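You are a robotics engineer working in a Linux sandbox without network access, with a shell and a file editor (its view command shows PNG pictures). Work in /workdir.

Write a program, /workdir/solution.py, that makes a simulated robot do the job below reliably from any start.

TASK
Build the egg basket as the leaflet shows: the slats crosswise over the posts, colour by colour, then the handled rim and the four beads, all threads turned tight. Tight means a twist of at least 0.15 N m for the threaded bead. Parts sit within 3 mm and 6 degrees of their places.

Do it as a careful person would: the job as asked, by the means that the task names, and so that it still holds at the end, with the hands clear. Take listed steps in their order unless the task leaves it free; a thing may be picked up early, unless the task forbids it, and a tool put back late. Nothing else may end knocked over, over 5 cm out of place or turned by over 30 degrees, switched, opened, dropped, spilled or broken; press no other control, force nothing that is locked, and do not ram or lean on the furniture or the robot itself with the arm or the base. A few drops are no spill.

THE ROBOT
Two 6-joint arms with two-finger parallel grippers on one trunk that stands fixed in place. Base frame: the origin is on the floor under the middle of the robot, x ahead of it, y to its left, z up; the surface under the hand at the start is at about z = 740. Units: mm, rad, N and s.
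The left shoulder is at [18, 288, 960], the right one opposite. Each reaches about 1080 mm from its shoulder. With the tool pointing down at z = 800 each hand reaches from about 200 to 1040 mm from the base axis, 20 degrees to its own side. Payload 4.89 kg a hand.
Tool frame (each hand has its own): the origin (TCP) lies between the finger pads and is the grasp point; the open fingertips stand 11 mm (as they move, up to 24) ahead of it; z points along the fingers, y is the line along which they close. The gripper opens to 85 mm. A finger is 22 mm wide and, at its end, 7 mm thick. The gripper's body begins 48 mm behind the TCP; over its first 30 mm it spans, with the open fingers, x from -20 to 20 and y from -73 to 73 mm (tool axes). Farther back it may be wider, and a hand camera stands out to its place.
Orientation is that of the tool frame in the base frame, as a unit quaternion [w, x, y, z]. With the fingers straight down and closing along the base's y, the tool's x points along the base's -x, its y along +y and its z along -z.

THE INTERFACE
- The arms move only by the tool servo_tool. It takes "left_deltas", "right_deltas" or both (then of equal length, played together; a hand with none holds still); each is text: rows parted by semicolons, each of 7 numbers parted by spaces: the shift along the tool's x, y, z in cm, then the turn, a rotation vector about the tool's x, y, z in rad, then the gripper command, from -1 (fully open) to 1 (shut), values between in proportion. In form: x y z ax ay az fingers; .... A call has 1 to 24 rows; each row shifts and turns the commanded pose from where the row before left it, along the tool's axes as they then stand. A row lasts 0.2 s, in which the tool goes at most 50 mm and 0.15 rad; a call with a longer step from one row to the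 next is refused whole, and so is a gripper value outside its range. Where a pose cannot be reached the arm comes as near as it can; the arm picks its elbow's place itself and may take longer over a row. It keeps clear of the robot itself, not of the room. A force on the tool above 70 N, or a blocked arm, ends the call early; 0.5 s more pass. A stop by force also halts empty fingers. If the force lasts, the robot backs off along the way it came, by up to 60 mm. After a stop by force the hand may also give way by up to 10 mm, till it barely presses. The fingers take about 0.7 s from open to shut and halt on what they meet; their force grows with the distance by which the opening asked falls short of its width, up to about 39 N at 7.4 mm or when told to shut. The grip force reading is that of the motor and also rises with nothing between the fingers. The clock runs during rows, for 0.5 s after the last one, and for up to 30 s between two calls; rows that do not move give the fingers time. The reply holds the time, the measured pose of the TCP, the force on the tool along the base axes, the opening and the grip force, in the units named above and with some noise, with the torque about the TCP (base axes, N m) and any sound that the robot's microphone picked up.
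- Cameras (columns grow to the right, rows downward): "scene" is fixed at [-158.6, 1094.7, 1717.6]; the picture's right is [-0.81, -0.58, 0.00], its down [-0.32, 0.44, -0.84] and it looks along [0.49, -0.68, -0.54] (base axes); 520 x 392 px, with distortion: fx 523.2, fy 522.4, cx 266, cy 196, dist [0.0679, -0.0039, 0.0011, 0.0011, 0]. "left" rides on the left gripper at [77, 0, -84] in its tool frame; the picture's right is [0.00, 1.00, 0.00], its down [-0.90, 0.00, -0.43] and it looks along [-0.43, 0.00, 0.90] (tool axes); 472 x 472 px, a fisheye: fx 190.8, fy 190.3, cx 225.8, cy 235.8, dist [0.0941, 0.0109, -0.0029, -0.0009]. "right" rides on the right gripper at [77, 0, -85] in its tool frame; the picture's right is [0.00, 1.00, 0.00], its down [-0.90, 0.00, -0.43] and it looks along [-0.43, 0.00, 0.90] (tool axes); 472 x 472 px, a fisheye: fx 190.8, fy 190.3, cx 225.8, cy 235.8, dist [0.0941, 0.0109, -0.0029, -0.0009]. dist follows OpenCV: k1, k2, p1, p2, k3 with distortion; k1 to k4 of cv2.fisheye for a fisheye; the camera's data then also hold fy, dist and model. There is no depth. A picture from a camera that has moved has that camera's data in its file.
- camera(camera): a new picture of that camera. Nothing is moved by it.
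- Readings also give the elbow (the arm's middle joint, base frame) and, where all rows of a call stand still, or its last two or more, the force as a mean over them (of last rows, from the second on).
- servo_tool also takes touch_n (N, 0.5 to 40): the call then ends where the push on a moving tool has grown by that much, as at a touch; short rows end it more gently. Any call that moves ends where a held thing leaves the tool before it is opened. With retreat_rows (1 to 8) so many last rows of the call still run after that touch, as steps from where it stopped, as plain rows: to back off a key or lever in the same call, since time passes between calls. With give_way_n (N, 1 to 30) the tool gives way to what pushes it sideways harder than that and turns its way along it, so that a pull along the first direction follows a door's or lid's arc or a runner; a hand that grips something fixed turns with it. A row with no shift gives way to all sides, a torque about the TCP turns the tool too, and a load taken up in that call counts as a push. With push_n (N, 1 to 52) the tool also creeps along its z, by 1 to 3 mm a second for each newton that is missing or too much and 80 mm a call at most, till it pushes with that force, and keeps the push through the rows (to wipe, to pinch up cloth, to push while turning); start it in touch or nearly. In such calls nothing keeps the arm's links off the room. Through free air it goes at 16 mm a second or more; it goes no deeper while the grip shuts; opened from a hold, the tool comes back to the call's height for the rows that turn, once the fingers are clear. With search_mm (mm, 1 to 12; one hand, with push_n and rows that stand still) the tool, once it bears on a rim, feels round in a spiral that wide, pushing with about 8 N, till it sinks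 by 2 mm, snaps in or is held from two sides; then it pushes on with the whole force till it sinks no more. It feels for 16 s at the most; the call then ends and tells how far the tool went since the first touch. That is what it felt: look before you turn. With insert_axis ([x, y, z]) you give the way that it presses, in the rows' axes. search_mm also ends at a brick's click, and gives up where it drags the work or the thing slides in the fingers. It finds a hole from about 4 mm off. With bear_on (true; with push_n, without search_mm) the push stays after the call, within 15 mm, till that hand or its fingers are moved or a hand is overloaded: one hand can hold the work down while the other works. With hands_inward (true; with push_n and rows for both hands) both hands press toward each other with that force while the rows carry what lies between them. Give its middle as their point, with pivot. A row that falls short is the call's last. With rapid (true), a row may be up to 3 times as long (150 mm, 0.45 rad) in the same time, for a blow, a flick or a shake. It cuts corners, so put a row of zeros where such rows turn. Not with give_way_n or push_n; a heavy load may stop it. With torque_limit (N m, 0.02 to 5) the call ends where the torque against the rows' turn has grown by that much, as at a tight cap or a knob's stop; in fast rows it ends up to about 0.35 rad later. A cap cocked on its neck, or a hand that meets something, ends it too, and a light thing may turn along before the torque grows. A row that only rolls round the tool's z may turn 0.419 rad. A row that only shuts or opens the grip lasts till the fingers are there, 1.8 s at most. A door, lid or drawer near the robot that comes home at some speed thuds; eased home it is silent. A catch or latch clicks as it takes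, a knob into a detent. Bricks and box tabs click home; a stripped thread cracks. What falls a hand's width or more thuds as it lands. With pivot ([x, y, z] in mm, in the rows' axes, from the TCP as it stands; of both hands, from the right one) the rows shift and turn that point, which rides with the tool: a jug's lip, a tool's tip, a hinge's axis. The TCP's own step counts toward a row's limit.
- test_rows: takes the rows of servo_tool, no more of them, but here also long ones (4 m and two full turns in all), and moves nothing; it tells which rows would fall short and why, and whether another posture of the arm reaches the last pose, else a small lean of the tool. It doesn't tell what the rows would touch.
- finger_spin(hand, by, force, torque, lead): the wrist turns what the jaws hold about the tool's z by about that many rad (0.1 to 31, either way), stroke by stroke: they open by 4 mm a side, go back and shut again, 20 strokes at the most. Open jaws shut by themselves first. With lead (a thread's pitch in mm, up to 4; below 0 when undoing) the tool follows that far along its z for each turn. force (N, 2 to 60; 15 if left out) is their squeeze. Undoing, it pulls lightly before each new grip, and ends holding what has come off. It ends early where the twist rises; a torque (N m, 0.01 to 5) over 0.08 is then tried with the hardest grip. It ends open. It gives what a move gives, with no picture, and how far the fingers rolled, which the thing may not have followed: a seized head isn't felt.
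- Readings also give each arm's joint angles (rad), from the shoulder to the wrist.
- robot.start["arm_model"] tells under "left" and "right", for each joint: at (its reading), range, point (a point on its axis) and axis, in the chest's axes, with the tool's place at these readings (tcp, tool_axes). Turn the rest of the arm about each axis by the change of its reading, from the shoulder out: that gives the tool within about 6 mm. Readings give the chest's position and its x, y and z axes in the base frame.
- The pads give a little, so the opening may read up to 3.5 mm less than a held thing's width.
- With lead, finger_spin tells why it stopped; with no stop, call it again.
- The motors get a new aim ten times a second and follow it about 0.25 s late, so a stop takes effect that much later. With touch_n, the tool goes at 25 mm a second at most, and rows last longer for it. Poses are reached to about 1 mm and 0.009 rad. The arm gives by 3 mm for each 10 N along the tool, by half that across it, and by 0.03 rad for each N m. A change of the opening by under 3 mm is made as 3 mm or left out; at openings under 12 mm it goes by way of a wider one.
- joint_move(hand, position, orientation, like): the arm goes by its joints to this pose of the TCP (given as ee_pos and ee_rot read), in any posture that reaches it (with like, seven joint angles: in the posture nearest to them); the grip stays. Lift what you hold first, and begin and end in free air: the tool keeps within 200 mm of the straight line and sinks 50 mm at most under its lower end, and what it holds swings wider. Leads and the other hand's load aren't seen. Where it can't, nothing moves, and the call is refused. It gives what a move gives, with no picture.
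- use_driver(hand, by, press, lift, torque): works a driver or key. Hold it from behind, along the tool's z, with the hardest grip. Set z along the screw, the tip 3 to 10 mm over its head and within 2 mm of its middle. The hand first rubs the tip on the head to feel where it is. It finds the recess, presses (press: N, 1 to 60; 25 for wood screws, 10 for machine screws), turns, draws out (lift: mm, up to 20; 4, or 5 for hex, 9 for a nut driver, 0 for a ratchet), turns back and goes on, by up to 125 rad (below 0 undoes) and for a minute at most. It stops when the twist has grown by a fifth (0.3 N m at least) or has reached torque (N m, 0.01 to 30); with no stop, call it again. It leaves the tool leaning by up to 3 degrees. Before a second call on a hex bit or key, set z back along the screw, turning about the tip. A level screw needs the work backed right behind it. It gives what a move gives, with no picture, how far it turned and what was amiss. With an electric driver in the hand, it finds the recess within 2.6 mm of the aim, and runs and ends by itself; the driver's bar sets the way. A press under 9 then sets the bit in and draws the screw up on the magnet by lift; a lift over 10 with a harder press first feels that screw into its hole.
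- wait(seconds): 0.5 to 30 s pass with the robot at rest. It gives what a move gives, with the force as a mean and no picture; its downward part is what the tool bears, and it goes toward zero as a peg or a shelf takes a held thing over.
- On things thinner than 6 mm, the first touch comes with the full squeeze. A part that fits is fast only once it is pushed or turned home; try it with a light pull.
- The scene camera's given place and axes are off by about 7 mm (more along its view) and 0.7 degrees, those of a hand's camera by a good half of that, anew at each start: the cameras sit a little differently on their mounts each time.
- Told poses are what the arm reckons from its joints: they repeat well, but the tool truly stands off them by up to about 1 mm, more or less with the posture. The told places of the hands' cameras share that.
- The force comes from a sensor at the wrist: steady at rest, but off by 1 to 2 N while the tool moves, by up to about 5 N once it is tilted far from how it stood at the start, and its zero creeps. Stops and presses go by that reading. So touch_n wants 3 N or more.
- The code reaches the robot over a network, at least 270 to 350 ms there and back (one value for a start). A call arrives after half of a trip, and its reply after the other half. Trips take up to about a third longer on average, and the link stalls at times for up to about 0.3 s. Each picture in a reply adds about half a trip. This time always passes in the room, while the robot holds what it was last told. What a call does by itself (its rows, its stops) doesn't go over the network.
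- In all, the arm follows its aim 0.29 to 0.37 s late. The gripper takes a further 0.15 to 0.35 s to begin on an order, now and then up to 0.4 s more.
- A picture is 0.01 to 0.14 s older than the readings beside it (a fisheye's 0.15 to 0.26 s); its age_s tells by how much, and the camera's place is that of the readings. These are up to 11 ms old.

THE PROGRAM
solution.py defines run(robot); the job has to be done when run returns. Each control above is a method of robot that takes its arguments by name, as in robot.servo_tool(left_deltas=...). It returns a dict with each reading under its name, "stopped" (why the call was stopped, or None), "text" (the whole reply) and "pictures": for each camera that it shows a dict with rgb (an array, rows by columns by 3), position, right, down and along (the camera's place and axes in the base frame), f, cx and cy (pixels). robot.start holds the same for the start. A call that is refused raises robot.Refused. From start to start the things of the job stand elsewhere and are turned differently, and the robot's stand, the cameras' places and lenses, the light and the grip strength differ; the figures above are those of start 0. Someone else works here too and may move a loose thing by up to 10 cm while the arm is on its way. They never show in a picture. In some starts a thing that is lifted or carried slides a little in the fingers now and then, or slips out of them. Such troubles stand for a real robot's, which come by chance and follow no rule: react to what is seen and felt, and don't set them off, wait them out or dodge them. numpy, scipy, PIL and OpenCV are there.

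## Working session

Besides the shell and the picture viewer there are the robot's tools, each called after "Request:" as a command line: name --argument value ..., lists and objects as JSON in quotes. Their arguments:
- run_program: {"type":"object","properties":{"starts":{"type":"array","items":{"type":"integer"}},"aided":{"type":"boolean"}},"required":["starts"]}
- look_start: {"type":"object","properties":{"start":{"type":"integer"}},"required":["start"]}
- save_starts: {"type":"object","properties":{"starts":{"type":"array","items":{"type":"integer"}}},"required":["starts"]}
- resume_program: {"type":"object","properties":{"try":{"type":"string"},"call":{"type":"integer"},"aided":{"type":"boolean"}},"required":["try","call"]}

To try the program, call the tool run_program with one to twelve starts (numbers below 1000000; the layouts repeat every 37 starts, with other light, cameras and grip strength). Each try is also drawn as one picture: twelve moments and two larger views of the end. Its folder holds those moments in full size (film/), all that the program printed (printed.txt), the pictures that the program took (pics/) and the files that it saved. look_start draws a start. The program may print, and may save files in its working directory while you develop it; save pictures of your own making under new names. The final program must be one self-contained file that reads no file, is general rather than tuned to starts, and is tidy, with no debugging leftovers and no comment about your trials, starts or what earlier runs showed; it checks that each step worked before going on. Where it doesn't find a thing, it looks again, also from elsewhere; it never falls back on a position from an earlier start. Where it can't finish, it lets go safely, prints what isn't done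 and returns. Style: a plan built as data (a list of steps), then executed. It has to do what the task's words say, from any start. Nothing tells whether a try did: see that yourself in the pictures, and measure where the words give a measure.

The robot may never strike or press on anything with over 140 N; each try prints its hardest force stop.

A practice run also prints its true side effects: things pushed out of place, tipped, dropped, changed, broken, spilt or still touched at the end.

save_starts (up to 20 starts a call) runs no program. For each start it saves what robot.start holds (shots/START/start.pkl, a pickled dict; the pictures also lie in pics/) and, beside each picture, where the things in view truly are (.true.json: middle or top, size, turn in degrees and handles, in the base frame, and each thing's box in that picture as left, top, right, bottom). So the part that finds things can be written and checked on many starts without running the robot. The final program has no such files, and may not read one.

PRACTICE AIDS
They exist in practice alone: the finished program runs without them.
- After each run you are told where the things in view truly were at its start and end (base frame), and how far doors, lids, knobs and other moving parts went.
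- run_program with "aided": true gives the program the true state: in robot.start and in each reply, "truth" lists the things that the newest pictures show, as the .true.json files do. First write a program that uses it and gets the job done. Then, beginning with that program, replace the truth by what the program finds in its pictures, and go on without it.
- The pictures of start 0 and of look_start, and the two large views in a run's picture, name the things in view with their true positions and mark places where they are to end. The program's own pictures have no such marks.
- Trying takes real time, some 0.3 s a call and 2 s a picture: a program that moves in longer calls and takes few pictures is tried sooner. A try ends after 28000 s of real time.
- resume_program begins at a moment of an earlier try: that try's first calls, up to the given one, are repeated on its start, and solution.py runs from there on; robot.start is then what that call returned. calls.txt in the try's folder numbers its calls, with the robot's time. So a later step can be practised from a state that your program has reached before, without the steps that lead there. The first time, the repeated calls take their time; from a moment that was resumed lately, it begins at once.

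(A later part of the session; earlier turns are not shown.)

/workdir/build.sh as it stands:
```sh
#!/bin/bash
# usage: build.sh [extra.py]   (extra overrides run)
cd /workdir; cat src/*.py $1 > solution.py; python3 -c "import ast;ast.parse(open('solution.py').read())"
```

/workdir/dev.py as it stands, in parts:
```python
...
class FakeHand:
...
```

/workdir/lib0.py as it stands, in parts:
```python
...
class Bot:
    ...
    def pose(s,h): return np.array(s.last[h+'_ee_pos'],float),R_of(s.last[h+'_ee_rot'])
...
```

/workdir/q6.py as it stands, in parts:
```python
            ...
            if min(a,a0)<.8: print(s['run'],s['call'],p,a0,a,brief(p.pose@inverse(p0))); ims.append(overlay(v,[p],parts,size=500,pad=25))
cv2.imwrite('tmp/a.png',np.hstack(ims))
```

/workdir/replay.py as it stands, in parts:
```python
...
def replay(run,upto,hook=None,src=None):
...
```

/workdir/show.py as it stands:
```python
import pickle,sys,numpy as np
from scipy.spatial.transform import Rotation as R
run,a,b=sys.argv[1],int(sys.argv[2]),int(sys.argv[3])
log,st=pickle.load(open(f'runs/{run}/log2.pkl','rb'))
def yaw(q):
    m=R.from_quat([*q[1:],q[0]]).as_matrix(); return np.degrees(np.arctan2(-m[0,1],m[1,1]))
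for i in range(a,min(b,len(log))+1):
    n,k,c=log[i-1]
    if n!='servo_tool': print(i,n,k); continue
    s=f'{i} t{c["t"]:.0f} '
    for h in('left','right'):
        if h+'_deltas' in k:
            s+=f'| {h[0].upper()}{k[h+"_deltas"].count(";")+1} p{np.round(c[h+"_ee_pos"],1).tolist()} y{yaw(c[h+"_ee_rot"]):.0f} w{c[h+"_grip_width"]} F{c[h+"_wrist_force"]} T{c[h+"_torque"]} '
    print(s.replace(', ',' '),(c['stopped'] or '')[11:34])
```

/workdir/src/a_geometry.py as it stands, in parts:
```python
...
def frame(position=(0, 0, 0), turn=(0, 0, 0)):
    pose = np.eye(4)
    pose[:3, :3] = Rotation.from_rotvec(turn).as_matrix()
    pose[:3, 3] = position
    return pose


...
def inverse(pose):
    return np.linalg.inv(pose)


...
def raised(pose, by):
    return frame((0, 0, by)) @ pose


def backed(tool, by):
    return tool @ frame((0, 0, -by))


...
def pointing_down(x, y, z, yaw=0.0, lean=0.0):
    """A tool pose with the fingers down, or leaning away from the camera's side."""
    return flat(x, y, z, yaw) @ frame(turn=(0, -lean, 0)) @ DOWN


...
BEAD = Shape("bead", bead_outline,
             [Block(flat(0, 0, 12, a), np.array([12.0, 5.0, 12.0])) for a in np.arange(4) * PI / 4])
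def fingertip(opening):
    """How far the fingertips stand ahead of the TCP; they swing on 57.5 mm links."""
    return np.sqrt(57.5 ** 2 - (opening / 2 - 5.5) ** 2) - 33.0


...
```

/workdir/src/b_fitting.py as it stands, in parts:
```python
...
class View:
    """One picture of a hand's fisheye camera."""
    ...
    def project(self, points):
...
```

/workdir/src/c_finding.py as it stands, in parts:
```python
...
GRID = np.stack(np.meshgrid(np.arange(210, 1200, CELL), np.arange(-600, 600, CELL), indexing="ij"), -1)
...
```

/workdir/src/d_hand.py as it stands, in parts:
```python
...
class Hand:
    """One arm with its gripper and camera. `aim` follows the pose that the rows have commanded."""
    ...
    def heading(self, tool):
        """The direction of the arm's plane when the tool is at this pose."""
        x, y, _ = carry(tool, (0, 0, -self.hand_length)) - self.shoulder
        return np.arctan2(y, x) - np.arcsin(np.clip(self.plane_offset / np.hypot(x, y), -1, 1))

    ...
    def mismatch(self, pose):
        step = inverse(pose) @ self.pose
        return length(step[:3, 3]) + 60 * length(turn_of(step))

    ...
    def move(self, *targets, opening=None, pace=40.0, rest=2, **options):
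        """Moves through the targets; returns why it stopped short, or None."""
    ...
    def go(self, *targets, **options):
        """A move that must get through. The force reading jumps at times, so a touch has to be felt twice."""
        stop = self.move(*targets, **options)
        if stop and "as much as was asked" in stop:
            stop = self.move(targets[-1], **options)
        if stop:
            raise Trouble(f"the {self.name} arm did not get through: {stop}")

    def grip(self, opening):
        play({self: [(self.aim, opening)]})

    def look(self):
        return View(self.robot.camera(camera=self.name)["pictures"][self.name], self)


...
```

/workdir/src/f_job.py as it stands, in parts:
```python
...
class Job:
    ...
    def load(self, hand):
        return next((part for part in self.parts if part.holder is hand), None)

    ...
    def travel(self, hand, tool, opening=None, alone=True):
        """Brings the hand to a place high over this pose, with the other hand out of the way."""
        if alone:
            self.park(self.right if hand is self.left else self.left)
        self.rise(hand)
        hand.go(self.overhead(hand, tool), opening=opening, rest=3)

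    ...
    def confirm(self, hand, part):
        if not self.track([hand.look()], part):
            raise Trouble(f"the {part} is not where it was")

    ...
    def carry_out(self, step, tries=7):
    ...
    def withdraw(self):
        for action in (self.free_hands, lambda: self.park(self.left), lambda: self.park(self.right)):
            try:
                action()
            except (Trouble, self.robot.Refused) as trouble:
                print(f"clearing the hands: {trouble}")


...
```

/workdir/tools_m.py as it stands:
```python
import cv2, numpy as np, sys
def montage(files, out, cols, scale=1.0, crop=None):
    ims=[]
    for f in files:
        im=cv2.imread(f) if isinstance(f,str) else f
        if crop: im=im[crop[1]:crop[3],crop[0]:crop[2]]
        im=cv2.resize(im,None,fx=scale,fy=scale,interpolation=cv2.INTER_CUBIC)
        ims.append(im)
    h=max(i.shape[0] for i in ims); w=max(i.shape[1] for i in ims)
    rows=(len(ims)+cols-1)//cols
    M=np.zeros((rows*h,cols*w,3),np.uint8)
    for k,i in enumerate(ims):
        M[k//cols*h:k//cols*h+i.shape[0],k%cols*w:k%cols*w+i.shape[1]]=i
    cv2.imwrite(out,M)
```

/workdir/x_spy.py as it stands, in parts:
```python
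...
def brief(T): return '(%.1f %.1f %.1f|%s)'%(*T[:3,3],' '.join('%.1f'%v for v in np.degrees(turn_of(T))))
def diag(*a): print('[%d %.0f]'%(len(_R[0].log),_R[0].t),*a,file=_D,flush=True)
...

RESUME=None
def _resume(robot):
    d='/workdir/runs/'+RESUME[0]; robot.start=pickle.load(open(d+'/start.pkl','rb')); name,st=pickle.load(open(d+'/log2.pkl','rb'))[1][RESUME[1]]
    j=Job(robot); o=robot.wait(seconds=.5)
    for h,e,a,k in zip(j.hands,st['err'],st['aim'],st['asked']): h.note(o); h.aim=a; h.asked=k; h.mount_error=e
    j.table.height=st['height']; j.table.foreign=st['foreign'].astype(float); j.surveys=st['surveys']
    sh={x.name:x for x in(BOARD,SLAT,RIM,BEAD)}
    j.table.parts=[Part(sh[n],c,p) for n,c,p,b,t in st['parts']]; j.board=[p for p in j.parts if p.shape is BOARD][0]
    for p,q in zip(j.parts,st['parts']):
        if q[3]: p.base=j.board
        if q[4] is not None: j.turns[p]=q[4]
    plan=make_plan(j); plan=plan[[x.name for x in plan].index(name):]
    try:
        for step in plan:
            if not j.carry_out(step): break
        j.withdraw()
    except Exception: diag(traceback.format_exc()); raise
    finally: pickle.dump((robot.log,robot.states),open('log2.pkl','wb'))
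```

```bash
cd /workdir && awk '/STEP start the far left/{p=1} p' runs/013_start8/diag.txt | cut -c1-150 | head -60; grep -A9 'STEP put on' runs/013_start11/diag.txt | cut -c1-170;  grep -B8 -A4 'left the tool' runs/013_start11/diag.txt | cut -c1-170 | head -24
```

```text
[245 556] STEP start the far left bead
[247 561]   track blue bead True [1.] (890.7 -91.4 739.8|0.0 0.0 0.0)
[249 568]   track blue bead True [0.88] (891.0 -91.4 739.8|0.0 0.0 0.0)
[252 575]   stop row 10 (right hand): the held thing left the tool
[252 575]   TEXT ['heard: thud']
[252 575] TROUBLE in take : the right arm did not get through: stopped in row 10 (right hand): the held thing left the tool; the commanded pose is now
[254 578]   let_go blue bead off (-0.9 -1.1 158.3|0.0 0.0 -0.0) [-0.7 -0.3 -0.6]
[269 607]   track wood board True [0.92] (570.2 11.7 739.8|0.0 0.0 -1.8)
[269 607]   find_parts wo(570 12) bl(922 -46) bl(951 -62) ag 0.92 0.88 0.82
[271 616]   track blue bead True [0.78 0.44 0.57 0.62 0.78] (922.8 -45.9 739.8|0.0 0.0 -30.0)
[273 623]   track blue bead True [0.84] (923.4 -45.9 739.8|0.0 0.0 -30.0)
[276 632]   take right blue bead w25.3 f[-0.8 -1.  -0.4] in (2.3 -0.8 31.1|0.1 -168.4 -0.5)
[279 644]   stop row 10 (right hand): TOUCH
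[279 644]   let_go blue bead off (1.1 0.5 -0.5|-0.0 -0.1 -0.2) [ 0.1 -0.1 -0.2]
[282 648]   track blue bead True [1.] (808.3 -89.6 739.8|0.0 0.0 30.0)
[284 652]   track blue bead True [1.] (808.3 -89.6 739.8|0.0 0.0 -0.0)
[286 659]   track blue bead True [0.95] (808.7 -89.3 739.8|0.0 0.0 -0.0)
[289 667]   take right blue bead w25.6 f[-0.7 -0.2  0. ] in (0.8 -0.8 31.1|-0.4 -179.8 -0.5)
[292 675] TROUBLE in sight : the blue bead has slid in the fingers 0.74 (-1.4 -0.0 31.1|-0.4 -179.8 -0.5)
[298 692]   stop row 11 (right hand): TOUCH
[298 692]   let_go blue bead off (-0.4 1.4 -3.0|0.2 0.2 0.0) [-0.6 -0.3  0.7]
[314 724]   track wood board True [0.94] (570.2 11.7 739.8|0.0 0.0 -1.5)
[314 724]   find_parts wo(570 12) bl(706 75) bl(951 -62) ag 0.94 0.97 0.82
[317 737]   track blue bead True [1.] (707.0 75.0 739.8|0.0 0.0 -30.0)
[319 743]   track blue bead True [0.96] (707.5 74.8 739.8|0.0 0.0 -30.0)
[322 752]   take left blue bead w25.6 f[-0.3 -1.3 -0.7] in (1.0 -0.1 31.6|-0.4 -179.7 0.1)
[325 759]   track wood board True [0.85] (570.8 11.2 739.8|0.0 0.0 -1.6)
[325 759]   sight (1.9 -0.4 31.6|-0.4 -179.7 0.1) 0.98
[327 763]   sight (1.8 -0.4 31.6|-0.4 -179.7 0.1) 0.99
[329 767]   stop row 6 (left hand): TOUCH
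[331 768]   sight (1.7 -0.4 31.6|-0.4 -179.7 0.1) 0.79
[333 773]   stop row 6 (left hand): TOUCH
[334 775]   let_go blue bead off (-0.3 -0.1 -0.9|0.0 -0.2 -22.9) [-0.9 -1.2  2.9]
[338 780]   track wood board True [0.89] (570.7 11.4 739.8|0.0 0.0 -1.8)
[338 780]   check_seated 0.89
[338 780] STEP start the near right bead
[341 789]   track blue bead False [0.61 0.61 0.58 0.64 0.49] (950.8 -62.2 739.8|0.0 0.0 30.0)
[341 789] TROUBLE in take : the blue bead is not where it was
[357 820]   track wood board True [0.93] (570.5 11.5 739.8|0.0 0.0 -1.7)
[357 820]   find_parts wo(570 12) bl(951 -62) ag 0.94 0.79
[359 828]   track blue bead True [0.69 0.69 0.57 0.69 0.46] (952.3 -61.1 739.8|0.0 0.0 30.0)
[361 835]   track blue bead False [0.59 0.59 0.46 0.38 0.46] (952.3 -61.1 739.8|0.0 0.0 30.0)
[361 835] TROUBLE in take : the blue bead is not where it was
[378 867]   track wood board True [0.94] (570.1 11.4 739.8|0.0 0.0 -1.9)
[378 867]   find_parts wo(570 11) bl(951 -62) ag 0.94 0.88
[380 876]   track blue bead True [0.79 0.79 0.58 0.74 0.58] (952.2 -61.3 739.8|0.0 0.0 0.0)
[382 884]   track blue bead False [0.53 0.57 0.41 0.53 0.48] (952.2 -61.3 739.8|0.0 0.0 0.0)
[382 884] TROUBLE in take : the blue bead is not where it was
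[399 918]   track wood board True [0.91] (570.7 11.4 739.8|0.0 0.0 -1.8)
[399 918]   find_parts wo(571 11) bl(951 -62) ag 0.91 0.84
[401 926]   track blue bead True [0.67 0.67 0.5  0.67 0.46] (952.2 -60.7 739.8|0.0 0.0 30.0)
[403 933]   track blue bead True [0.67 0.65 0.42 0.38 0.4 ] (953.2 -60.8 739.8|0.0 0.0 30.0)
[405 938] TROUBLE in take : the fingers closed to 28.2 mm on the blue bead
[422 971]   track wood board True [0.94] (570.3 11.3 739.8|0.0 0.0 -1.8)
[422 971]   find_parts wo(570 11) bl(952 -62) ag 0.94 0.81
[424 979]   track blue bead True [0.61 0.61 0.68 0.61 0.43] (948.0 -65.6 739.8|0.0 0.0 30.0)
[426 986]   track blue bead True [0.68 0.69 0.52 0.27 0.31] (953.7 -61.3 739.8|0.0 0.0 30.0)
[428 992] TROUBLE in take : the fingers closed to 28.2 mm on the blue bead
[445 1024]   track wood board True [0.93] (570.4 11.3 739.8|0.0 0.0 -1.8)
[445 1024]   find_parts wo(570 11) bl(953 -64) ag 0.93 0.85
[164 367] STEP put on the handled rim
[167 375]   track white rim True [0.94] (956.4 203.8 739.4|0.0 0.0 5.4)
[169 378]   track white rim True [0.99] (956.5 203.8 739.4|0.0 0.0 5.4)
[172 385]   take left white rim w16.0 f[-0.7 -0.8 -1.2] in (18.6 0.1 106.2|-0.3 -168.7 -0.1)
[174 392]   stop row 18 (left hand): TOUCH
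[174 392]   let_go white rim off (0.5 0.0 0.1|-0.0 -0.2 0.1) [-0.5 -1.1  0.5]
[177 395]   track white rim True [0.98] (855.2 224.5 739.4|0.0 0.0 5.4)
[179 398]   track white rim True [0.98] (855.5 224.5 739.4|0.0 0.0 5.3)
[181 401]   track white rim True [0.94] (855.6 224.2 739.4|0.0 0.0 5.4)
[184 408]   take left white rim w16.0 f[ 0.4 -0.3 -0.6] in (0.2 -0.1 108.2|-0.2 -179.8 -0.2)
[169 378]   track white rim True [0.99] (956.5 203.8 739.4|0.0 0.0 5.4)
[172 385]   take left white rim w16.0 f[-0.7 -0.8 -1.2] in (18.6 0.1 106.2|-0.3 -168.7 -0.1)
[174 392]   stop row 18 (left hand): TOUCH
[174 392]   let_go white rim off (0.5 0.0 0.1|-0.0 -0.2 0.1) [-0.5 -1.1  0.5]
[177 395]   track white rim True [0.98] (855.2 224.5 739.4|0.0 0.0 5.4)
[179 398]   track white rim True [0.98] (855.5 224.5 739.4|0.0 0.0 5.3)
[181 401]   track white rim True [0.94] (855.6 224.2 739.4|0.0 0.0 5.4)
[184 408]   take left white rim w16.0 f[ 0.4 -0.3 -0.6] in (0.2 -0.1 108.2|-0.2 -179.8 -0.2)
[185 411]   stop row 10 (left hand): the held thing left the tool
[185 411] TROUBLE in put_on : the left arm did not get through: stopped in row 10 (left hand): the held thing left the tool; the commanded pose is now the measured one
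[186 412]   let_go white rim off (0.4 -0.1 75.7|-0.1 -0.1 -0.2) [ 1.  -1.5 -0.1]
[201 436]   track wood board True [0.9] (570.4 -0.3 739.4|0.0 0.0 0.2)
[201 436]   find_parts wo(570 -0) wh(587 148) bl(776 -34) bl(875 -239) bl(901 -71) bl(904 4) ag 0.88 0.91 0.81 0.73 0.78 0.75
[204 448]   track white rim True [0.95] (586.8 148.6 739.4|0.0 0.0 1.1)
```

```bash
cd /workdir && python show.py 013_start5 66 72 | cut -c1-150; cat > q1.py <<'EOF'
from replay import *
ns,job=replay('013_start8',430)
ims=[]
for n in(249,271,273,341,359,361,403,426):
    v=ns['SEEN'][n]; c=v.project(np.array([953.,-63,753]) if n>250 else np.array([891.,-91,752])); rgb=np.ascontiguousarray(np.asarray(v.lens['rgb'])[...,::-1]); S=5.5
    ims.append(cv2.warpAffine(rgb,np.array([[-S,0,200+S*c[0]],[0,-S,200+S*c[1]]]),(400,400),flags=cv2.INTER_CUBIC))
cv2.imwrite('tmp/a.png',np.vstack([np.hstack(ims[:4]),np.hstack(ims[4:])]))
log,_=pickle.load(open('runs/013_start8/log2.pkl','rb'))
for n in(249,271,341,361,426): print([t for t in log[n-1][2]['truth'] if 'bead' in t['name'] and t['centre'][0]>940])
EOF
python q1.py | tail -5
```

```text
66 t168 | R5 p[526.1 66.9 836.4] y-0 w18.0 F[0.2 0.2 0.3] T[-0.01 0.02 -0.01]  
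67 camera {'camera': 'right'}
68 t171 | R3 p[526.7 67.3 834.3] y-0 w18.0 F[-0.4 0.5 0.1] T[-0.05 -0.07 -0.01]  
69 t175 | R18 p[526.8 67.4 783.3] y-0 w18.0 F[-0.6 0.4 -0.1] T[-0.07 -0.09 -0.01]  row 16 (right hand): th
70 t176 | R4 p[526.6 67.6 785.6] y-0 w0.0 F[0.0 0.2 -0.1] T[-0.02 -0.01 -0.02]  row 3 (right hand): the
71 t178 | L1 p[519.9 430.2 990.3] y0 w32.8 F[-0.2 -0.4 0.2] T[0.06 -0.06 -0.01]  
72 t179 | R1 p[526.7 67.6 785.7] y-0 w0.0 F[-0.1 0.2 -0.1] T[-0.01 -0.03 -0.02]  
[]
[{'name': 'threaded bead', 'centre': [952.0, -61.0, 753.0], 'size': [26.0, 26.0, 24.0], 'yaw': 64.0, 'tilt': 87, 'foot_top_z': [734.0, 771.0]}]
[{'name': 'threaded bead', 'centre': [952.0, -61.0, 753.0], 'size': [26.0, 26.0, 24.0], 'yaw': 64.0, 'tilt': 87, 'foot_top_z': [734.0, 771.0]}]
[{'name': 'threaded bead', 'centre': [952.0, -61.0, 753.0], 'size': [26.0, 26.0, 24.0], 'yaw': 64.0, 'tilt': 87, 'foot_top_z': [734.0, 771.0]}]
[{'name': 'threaded bead', 'centre': [953.0, -61.0, 753.0], 'size': [26.0, 26.0, 24.0], 'yaw': 63.0, 'tilt': 87, 'foot_top_z': [734.0, 771.0]}]
```

View /workdir/tmp/a.png

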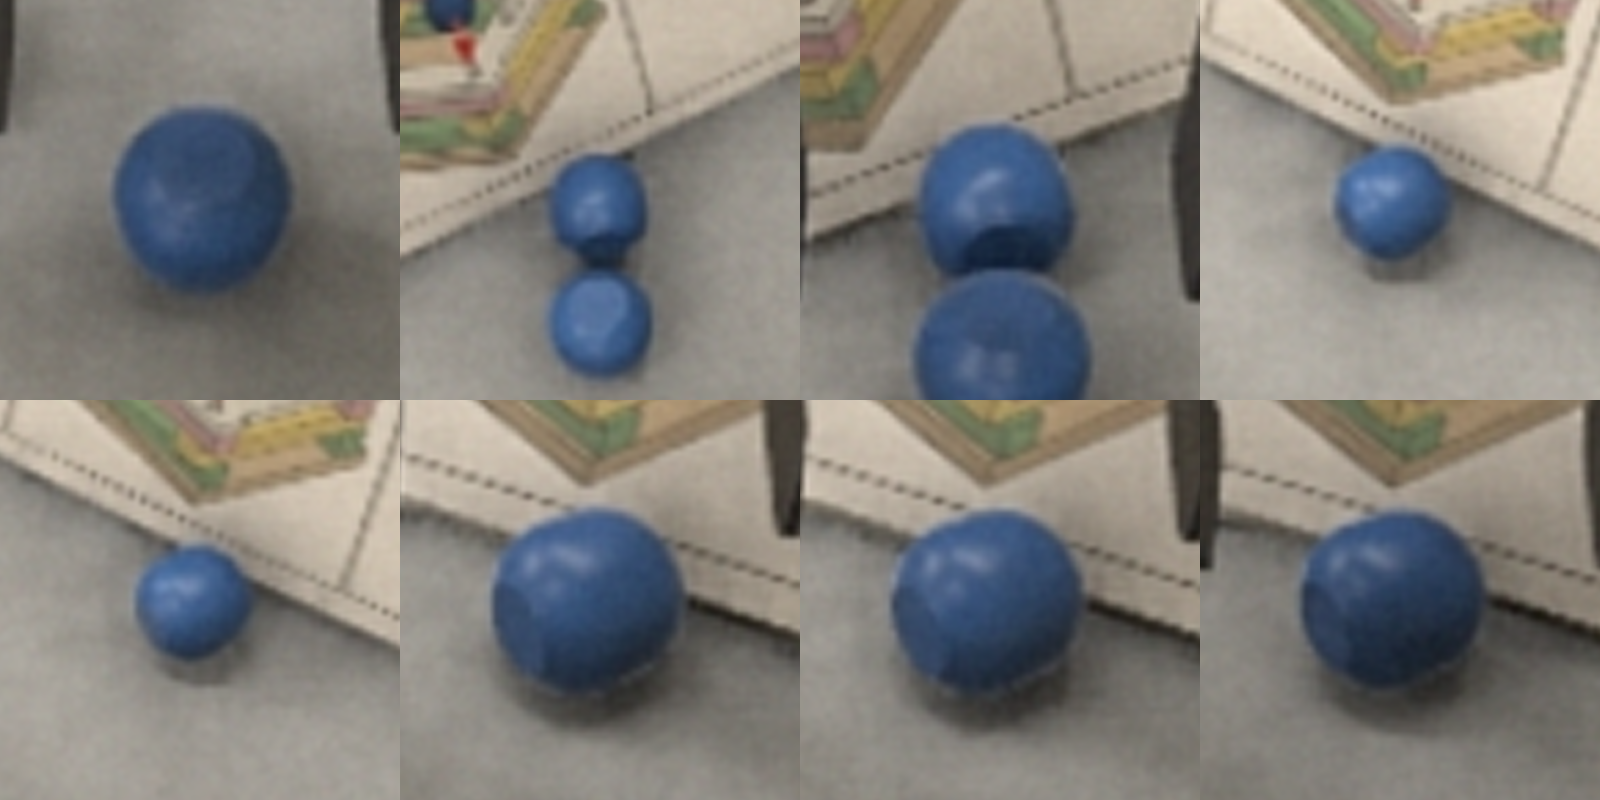

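```bash
cd /workdir
python - <<'EOF'
s=open('x_spy.py').read()
s=s.replace("""    try:
        for step in plan:
            if not j.carry_out(step): break
        j.withdraw()
""","""    try:
        if EXPERIMENT and not EXPERIMENT(j): return
        for step in plan:
            if not j.carry_out(step): break
        j.withdraw()
""").replace("RESUME=None\n","RESUME=EXPERIMENT=None\n")
open('x_spy.py','w').write(s)
EOF
grep -n 'STEP\|find_parts' runs/013_start9/diag.txt | cut -c1-200 | head -9
cat > e1.py <<'EOF'
RESUME=('013_start9',40)
def EXPERIMENT(j):
    h=j.right; b=min([p for p in j.parts if p.shape is BEAD],key=lambda p:p.pose[0,3])
    def tool(c,yaw,lean,depth=3.0): return pointing_down(*c,yaw,lean)@frame((0,0,depth-fingertip(26)))
    def looks(c,tag):
        for yaw,lean,back in((0,0,35),(0,.5,35),(1.6,0,60),(-1.6,.3,35)):
            t=backed(tool(c,yaw+h.heading(tool(c,0,0)),lean),back); h.go(raised(t,40),t,opening=44,rest=3); h.look(); diag(tag,yaw,lean)
    def turn(c,a,e,z):
        t=tool(c,0,a); h.go(raised(t,80),opening=44); h.go(backed(t,35),t,touch_n=5); h.grip(0); diag('grip',h.opening,h.force)
        u=tool((c[0],c[1],z),0,e); h.go(raised(t,30),raised(u,30)); diag('turned',h.mismatch(raised(u,30)))
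        diag(h.move(raised(u,-4),touch_n=4,pace=3),brief(inverse(u)@h.pose),h.force); h.grip(42); h.go(backed(h.aim,40),raised(backed(h.aim,40),50),pace=15)
    c=b.pose[:3,3]+(0,0,12); T=j.table.height
    j.travel(h,backed(tool(c,0,0),60),44); j.confirm(h,b); c=b.pose[:3,3]+(0,0,12)
    turn(c,.6,-.95,T+13); c[2]=T+13; looks(c,'side')
    turn(c,.6,-.95,T+12); c[2]=T+12; looks(c,'over')
    turn(c,-.95,.6,T+13); c[2]=T+13; looks(c,'side2')
EOF
./build.sh "x_spy.py e1.py"
```

```text
1:[0 0] STEP look over the table
3:[14 24] STEP feel the table's height
6:[19 47] STEP check the left camera
8:[29 66] STEP check the right camera
10:[40 89] STEP find the parts
11:[40 89]   find_parts wo(652 29) gr(695 -324) gr(648 154) ye(689 325) ye(713 -97) pi(504 -172) pi(646 226) wh(809 203) bl(623 -167) bl(750 -182) bl(819 -309) bl(797 -1) ag 0.89 0.93 0.98 1.00 0.99 0
12:[40 89] STEP set the floor board in place
19:[53 128] STEP lay the first green slat
31:[71 165] STEP lay the second green slat
```

Request:
resume_program --try "013_start9" --call 40 --aided true

```text
start 9: the program ran to its end; ended at 221 s after 51 calls; force stops 0; side effects: none; picture: runs/014_start9/film.png
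truly, at the start (base frame, mm): basket floor board middle [652.0, 30.0, 771.0], turned 114.0 degrees; basket slat middle [649.0, 156.0, 746.0], turned -2.0 degrees; basket slat middle [695.0, -323.0, 746.0], turned 42.0 degrees; basket slat middle [714.0, -96.0, 746.0], turned 177.0 degrees; basket slat middle [690.0, 327.0, 746.0], turned 25.0 degrees; basket slat middle [647.0, 227.0, 746.0], turned 18.0 degrees; basket slat middle [504.0, -171.0, 746.0], turned 59.0 degrees; handled basket rim middle [810.0, 204.0, 789.0], turned -89.0 degrees; threaded bead middle [798.0, 0.0, 752.0], turned -109.0 degrees; threaded bead middle [623.0, -166.0, 752.0], turned 173.0 degrees; threaded bead middle [819.0, -308.0, 752.0], turned 66.0 degrees; threaded bead middle [750.0, -181.0, 752.0], turned -152.0 degrees
truly, at the end (base frame, mm): basket floor board middle [652.0, 30.0, 771.0], turned 114.0 degrees; basket slat middle [649.0, 156.0, 746.0], turned -2.0 degrees; basket slat middle [695.0, -323.0, 746.0], turned 42.0 degrees; basket slat middle [714.0, -96.0, 746.0], turned 177.0 degrees; basket slat middle [690.0, 327.0, 746.0], turned 25.0 degrees; basket slat middle [647.0, 227.0, 746.0], turned 18.0 degrees; basket slat middle [504.0, -171.0, 746.0], turned 59.0 degrees; handled basket rim middle [810.0, 204.0, 789.0], turned -89.0 degrees; threaded bead middle [798.0, 0.0, 752.0], turned -109.0 degrees; threaded bead middle [623.0, -168.0, 753.0], turned 102.0 degrees; threaded bead middle [819.0, -308.0, 752.0], turned 66.0 degrees; threaded bead middle [750.0, -181.0, 752.0], turned -152.0 degrees; pincushion middle [663.0, 640.0, 758.0], turned 90.0 degrees; basket leaflet middle [993.0, -60.0, 873.0], turned -90.0 degrees
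```

```bash
cd /workdir && cut -c1-200 runs/014_start9/diag.txt; cat > q1.py <<'EOF'
from dev import *
from PIL import Image
log,_=pickle.load(open('runs/014_start9/log2.pkl','rb')); st=pickle.load(open('runs/013_start9/start.pkl','rb'))
files=sorted(glob.glob('runs/014_start9/pics/*right.png'))[-13:]
h=FakeHand('right',st); h.opening=44; h.mount_error=pickle.load(open('runs/013_start9/log2.pkl','rb'))[1][40][1]['err'][1]
ims=[];out=[]
for f,c in zip(files,[c for n,k,c in log if n=='camera']):
    p=c['pictures']['right']; p['rgb']=np.array(Image.open(f).convert('RGB')); v=View(p,h)
    t=min([t for t in c['truth'] if 'bead' in t['name']],key=lambda t:t['centre'][0]); print(t['centre'],t['yaw'],t['tilt'],end='; ')
    u=v.project(np.array(t['centre'])); S=6
    ims.append(cv2.warpAffine(np.ascontiguousarray(p['rgb'][...,::-1]),np.array([[-S,0,170+S*u[0]],[0,-S,170+S*u[1]]]),(340,340),flags=cv2.INTER_CUBIC))
    out.append((p,t))
pickle.dump((out,h.mount,h.mount_error),open('tmp/beadviews.pkl','wb'))
montage(ims[1:],'tmp/a.png',4)
EOF
python q1.py
```

```text
[3 94]   track blue bead True [1.] (622.9 -166.5 739.4|0.0 0.0 0.0)
[6 103] grip 25.6 [ 0.8 -1.   1.8]
[7 107] turned 1.3119360427042768
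[8 110]   stop row 13 (right hand): TOUCH
[8 110] stopped in row 13 (right hand): the force on the tool changed by as much as was asked; the commanded pose now lies on the row's line, as far along as the tool got (-0.0 0.5 -0.8|0.3 -0.2 0.2) 
[12 118] side 0 0
[14 121] side 0 0.5
[16 126] side 1.6 0
[19 134] side -1.6 0.3
[22 145] grip 26.0 [ 0.2 -1.   2.1]
[23 149] turned 0.5976702820471307
[24 152]   stop row 13 (right hand): TOUCH
[24 152] stopped in row 13 (right hand): the force on the tool changed by as much as was asked; the commanded pose now lies on the row's line, as far along as the tool got (-0.5 0.3 -0.2|0.2 -0.0 0.1)
[28 160] over 0 0
[30 163] over 0 0.5
[32 168] over 1.6 0
[35 176] over -1.6 0.3
[38 190] grip 26.0 [-0.9  1.5  2.4]
[39 193] turned 0.9152022455810662
[40 197]   stop row 13 (right hand): TOUCH
[40 197] stopped in row 13 (right hand): the force on the tool changed by as much as was asked; the commanded pose now lies on the row's line, as far along as the tool got (0.4 0.1 1.2|-0.1 -0.1 0.0) 
[44 204] side2 0 0
[46 207] side2 0 0.5
[48 212] side2 1.6 0
[51 220] side2 -1.6 0.3
[623.0, -166.0, 752.0] 173.0 0; [623.0, -164.0, 753.0] 103.0 86; [623.0, -164.0, 753.0] 103.0 86; [623.0, -164.0, 753.0] 103.0 86; [623.0, -164.0, 753.0] 103.0 86; [625.0, -166.0, 752.0] 24.0 180; [625.0, -166.0, 752.0] 24.0 180; [625.0, -166.0, 752.0] 24.0 180; [625.0, -166.0, 752.0] 24.0 180; [623.0, -168.0, 753.0] 102.0 86; [623.0, -168.0, 753.0] 102.0 86; [623.0, -168.0, 753.0] 102.0 86; [623.0, -168.0, 753.0] 102.0 86; 
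```

View /workdir/tmp/a.png

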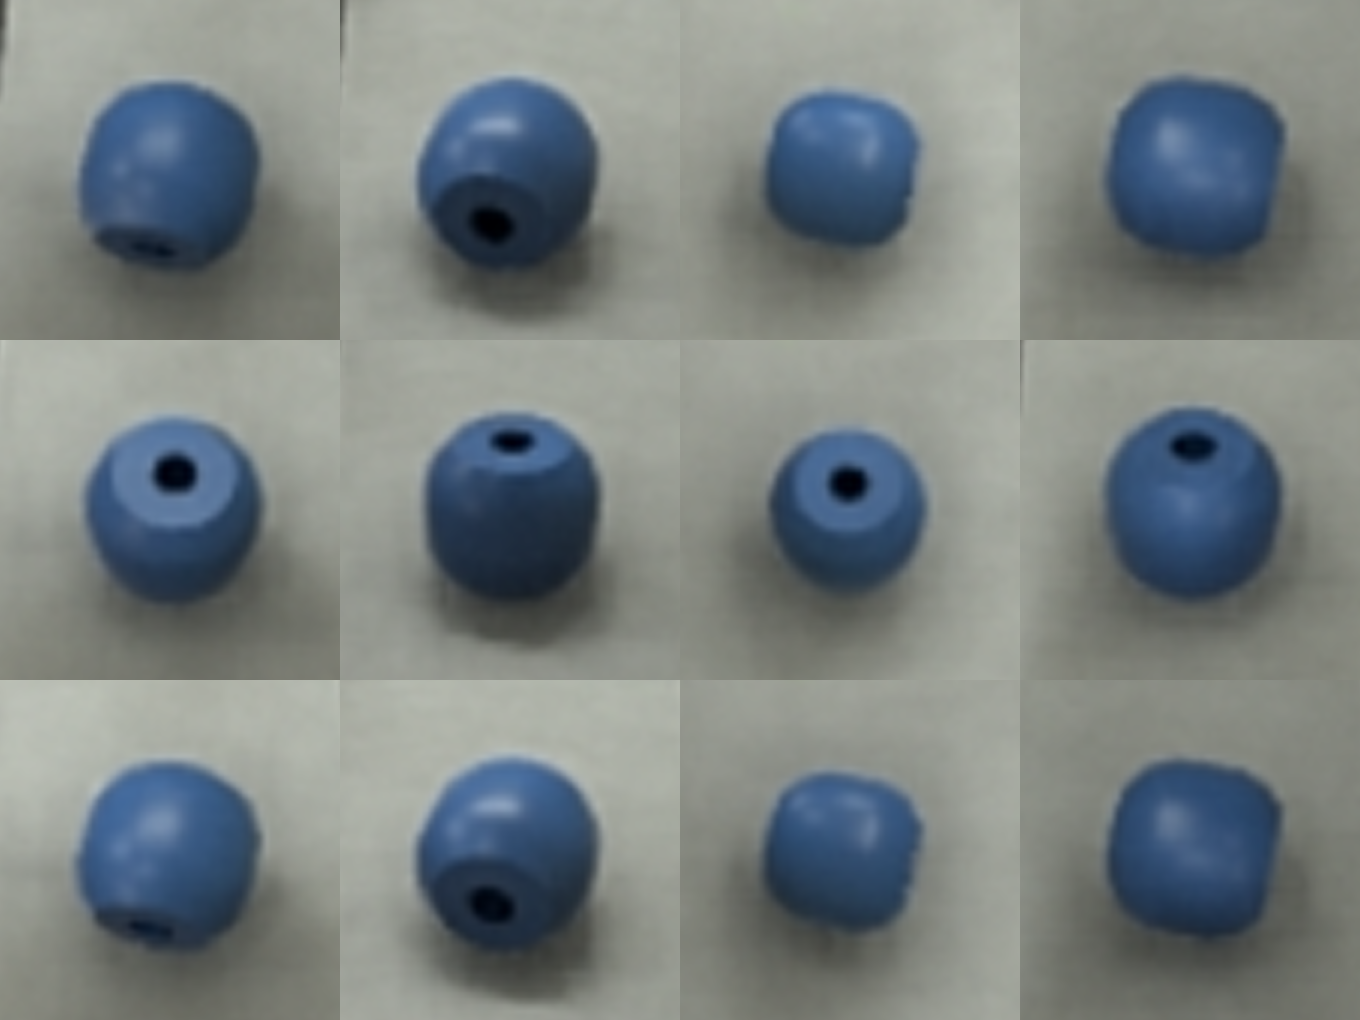

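```bash
cd /workdir
python - <<'EOF'
from dev import *
for r in('013_start6','013_start9','013_start8','013_start0'):
    log,st=pickle.load(open(f'runs/{r}/log2.pkl','rb'))
    T=[t for n,k,c in log for t in c.get('truth') or [] if 'leaf' in t['name']]
    f=[s for k,(n,s) in st.items() if n.startswith('lay the first green')][0]['foreign']
    j=np.argmin(abs(GRID[0,:,1]+60)); xs=GRID[:,0,0]; print(r,T[:1],'foot',xs[(f[:,j]>0)&(xs>700)][:1],'edge',xs[(f[:,200]<0)][:1], 'y range',GRID[0,:,1][f[np.argmin(abs(xs-1010))]>0][[0,-1]])
class FR:
    def __init__(s,st): s.start=st
h=Hand(FR(pickle.load(open('runs/013_start9/start.pkl','rb'))),'left'); print(h.hand_length,h.wrist_length)
EOF
```

```text
013_start6 [{'name': 'basket leaflet', 'centre': [992.0, -60.0, 873.0], 'size': [420.0, 193.0, 265.0], 'yaw': -90.0, 'tilt': 0, 'foot_top_z': [740.0, 1005.0]}] foot [909.] edge [342.] y range [-288.  171.]
013_start9 [{'name': 'basket leaflet', 'centre': [993.0, -60.0, 873.0], 'size': [420.0, 193.0, 265.0], 'yaw': -90.0, 'tilt': 0, 'foot_top_z': [740.0, 1005.0]}] foot [900.] edge [336.] y range [-309.  171.]
013_start8 [{'name': 'basket leaflet', 'centre': [1066.0, -91.0, 873.0], 'size': [420.0, 193.0, 265.0], 'yaw': -90.0, 'tilt': 0, 'foot_top_z': [740.0, 1005.0]}] foot [969.] edge [384.] y range [-312.  123.]
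013_start0 [{'name': 'basket leaflet', 'centre': [1017.0, -98.0, 873.0], 'size': [420.0, 193.0, 265.0], 'yaw': -91.0, 'tilt': 0, 'foot_top_z': [740.0, 1005.0]}] foot [924.] edge [336.] y range [-354.  123.]
242.08235999999997 99.98352067645396
```

View /workdir/runs/014_start9/film.png

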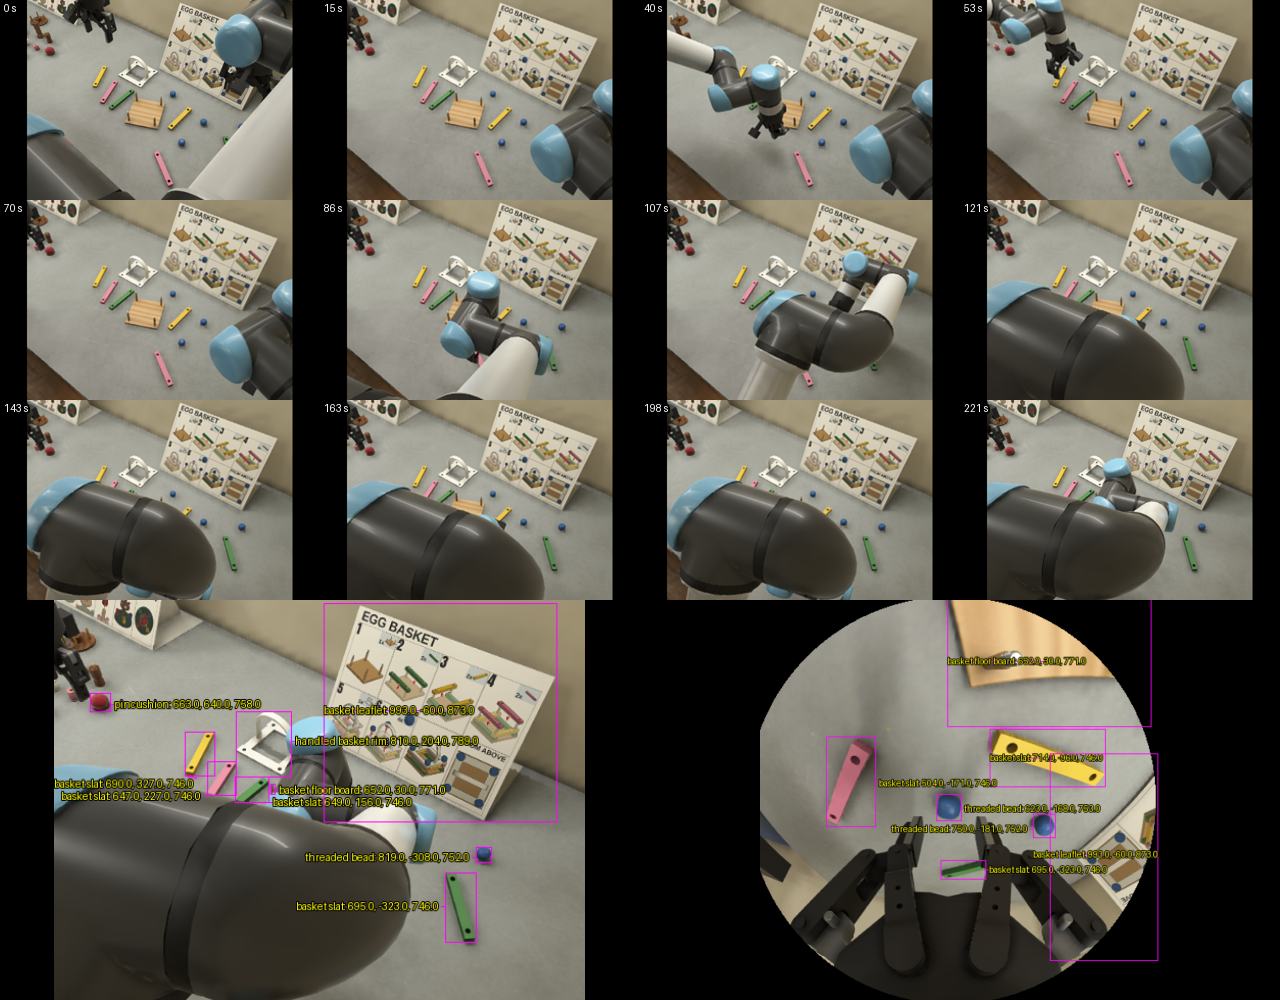

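```bash
cd /workdir; ls; cat build.sh; wc -l src/*.py
```

```text
build.sh
cam0.py
collect.py
dev.py
e1.py
lib0.py
meas0.py
meas1.py
pics
q1.py
q2.py
q3.py
q4.py
q5.py
q6.py
replay.py
runs
shots
show.py
solution.py
src
start0
stats.py
t1.py
t2.py
t3.py
t4.py
t5.py
t6.py
t7.py
t8.py
tmp
tools_m.py
x1.py
x2.py
x3.py
x3_body.py
x4.py
x4_body.py
x_common.py
x_res.py
x_spy.py
#!/bin/bash
# usage: build.sh [extra.py]   (extra overrides run)
cd /workdir; cat src/*.py $1 > solution.py; python3 -c "import ast;ast.parse(open('solution.py').read())"
  315 src/a_geometry.py
  180 src/b_fitting.py
  103 src/c_finding.py
  137 src/d_hand.py
  137 src/e_grasps.py
  502 src/f_job.py
 1374 total
```

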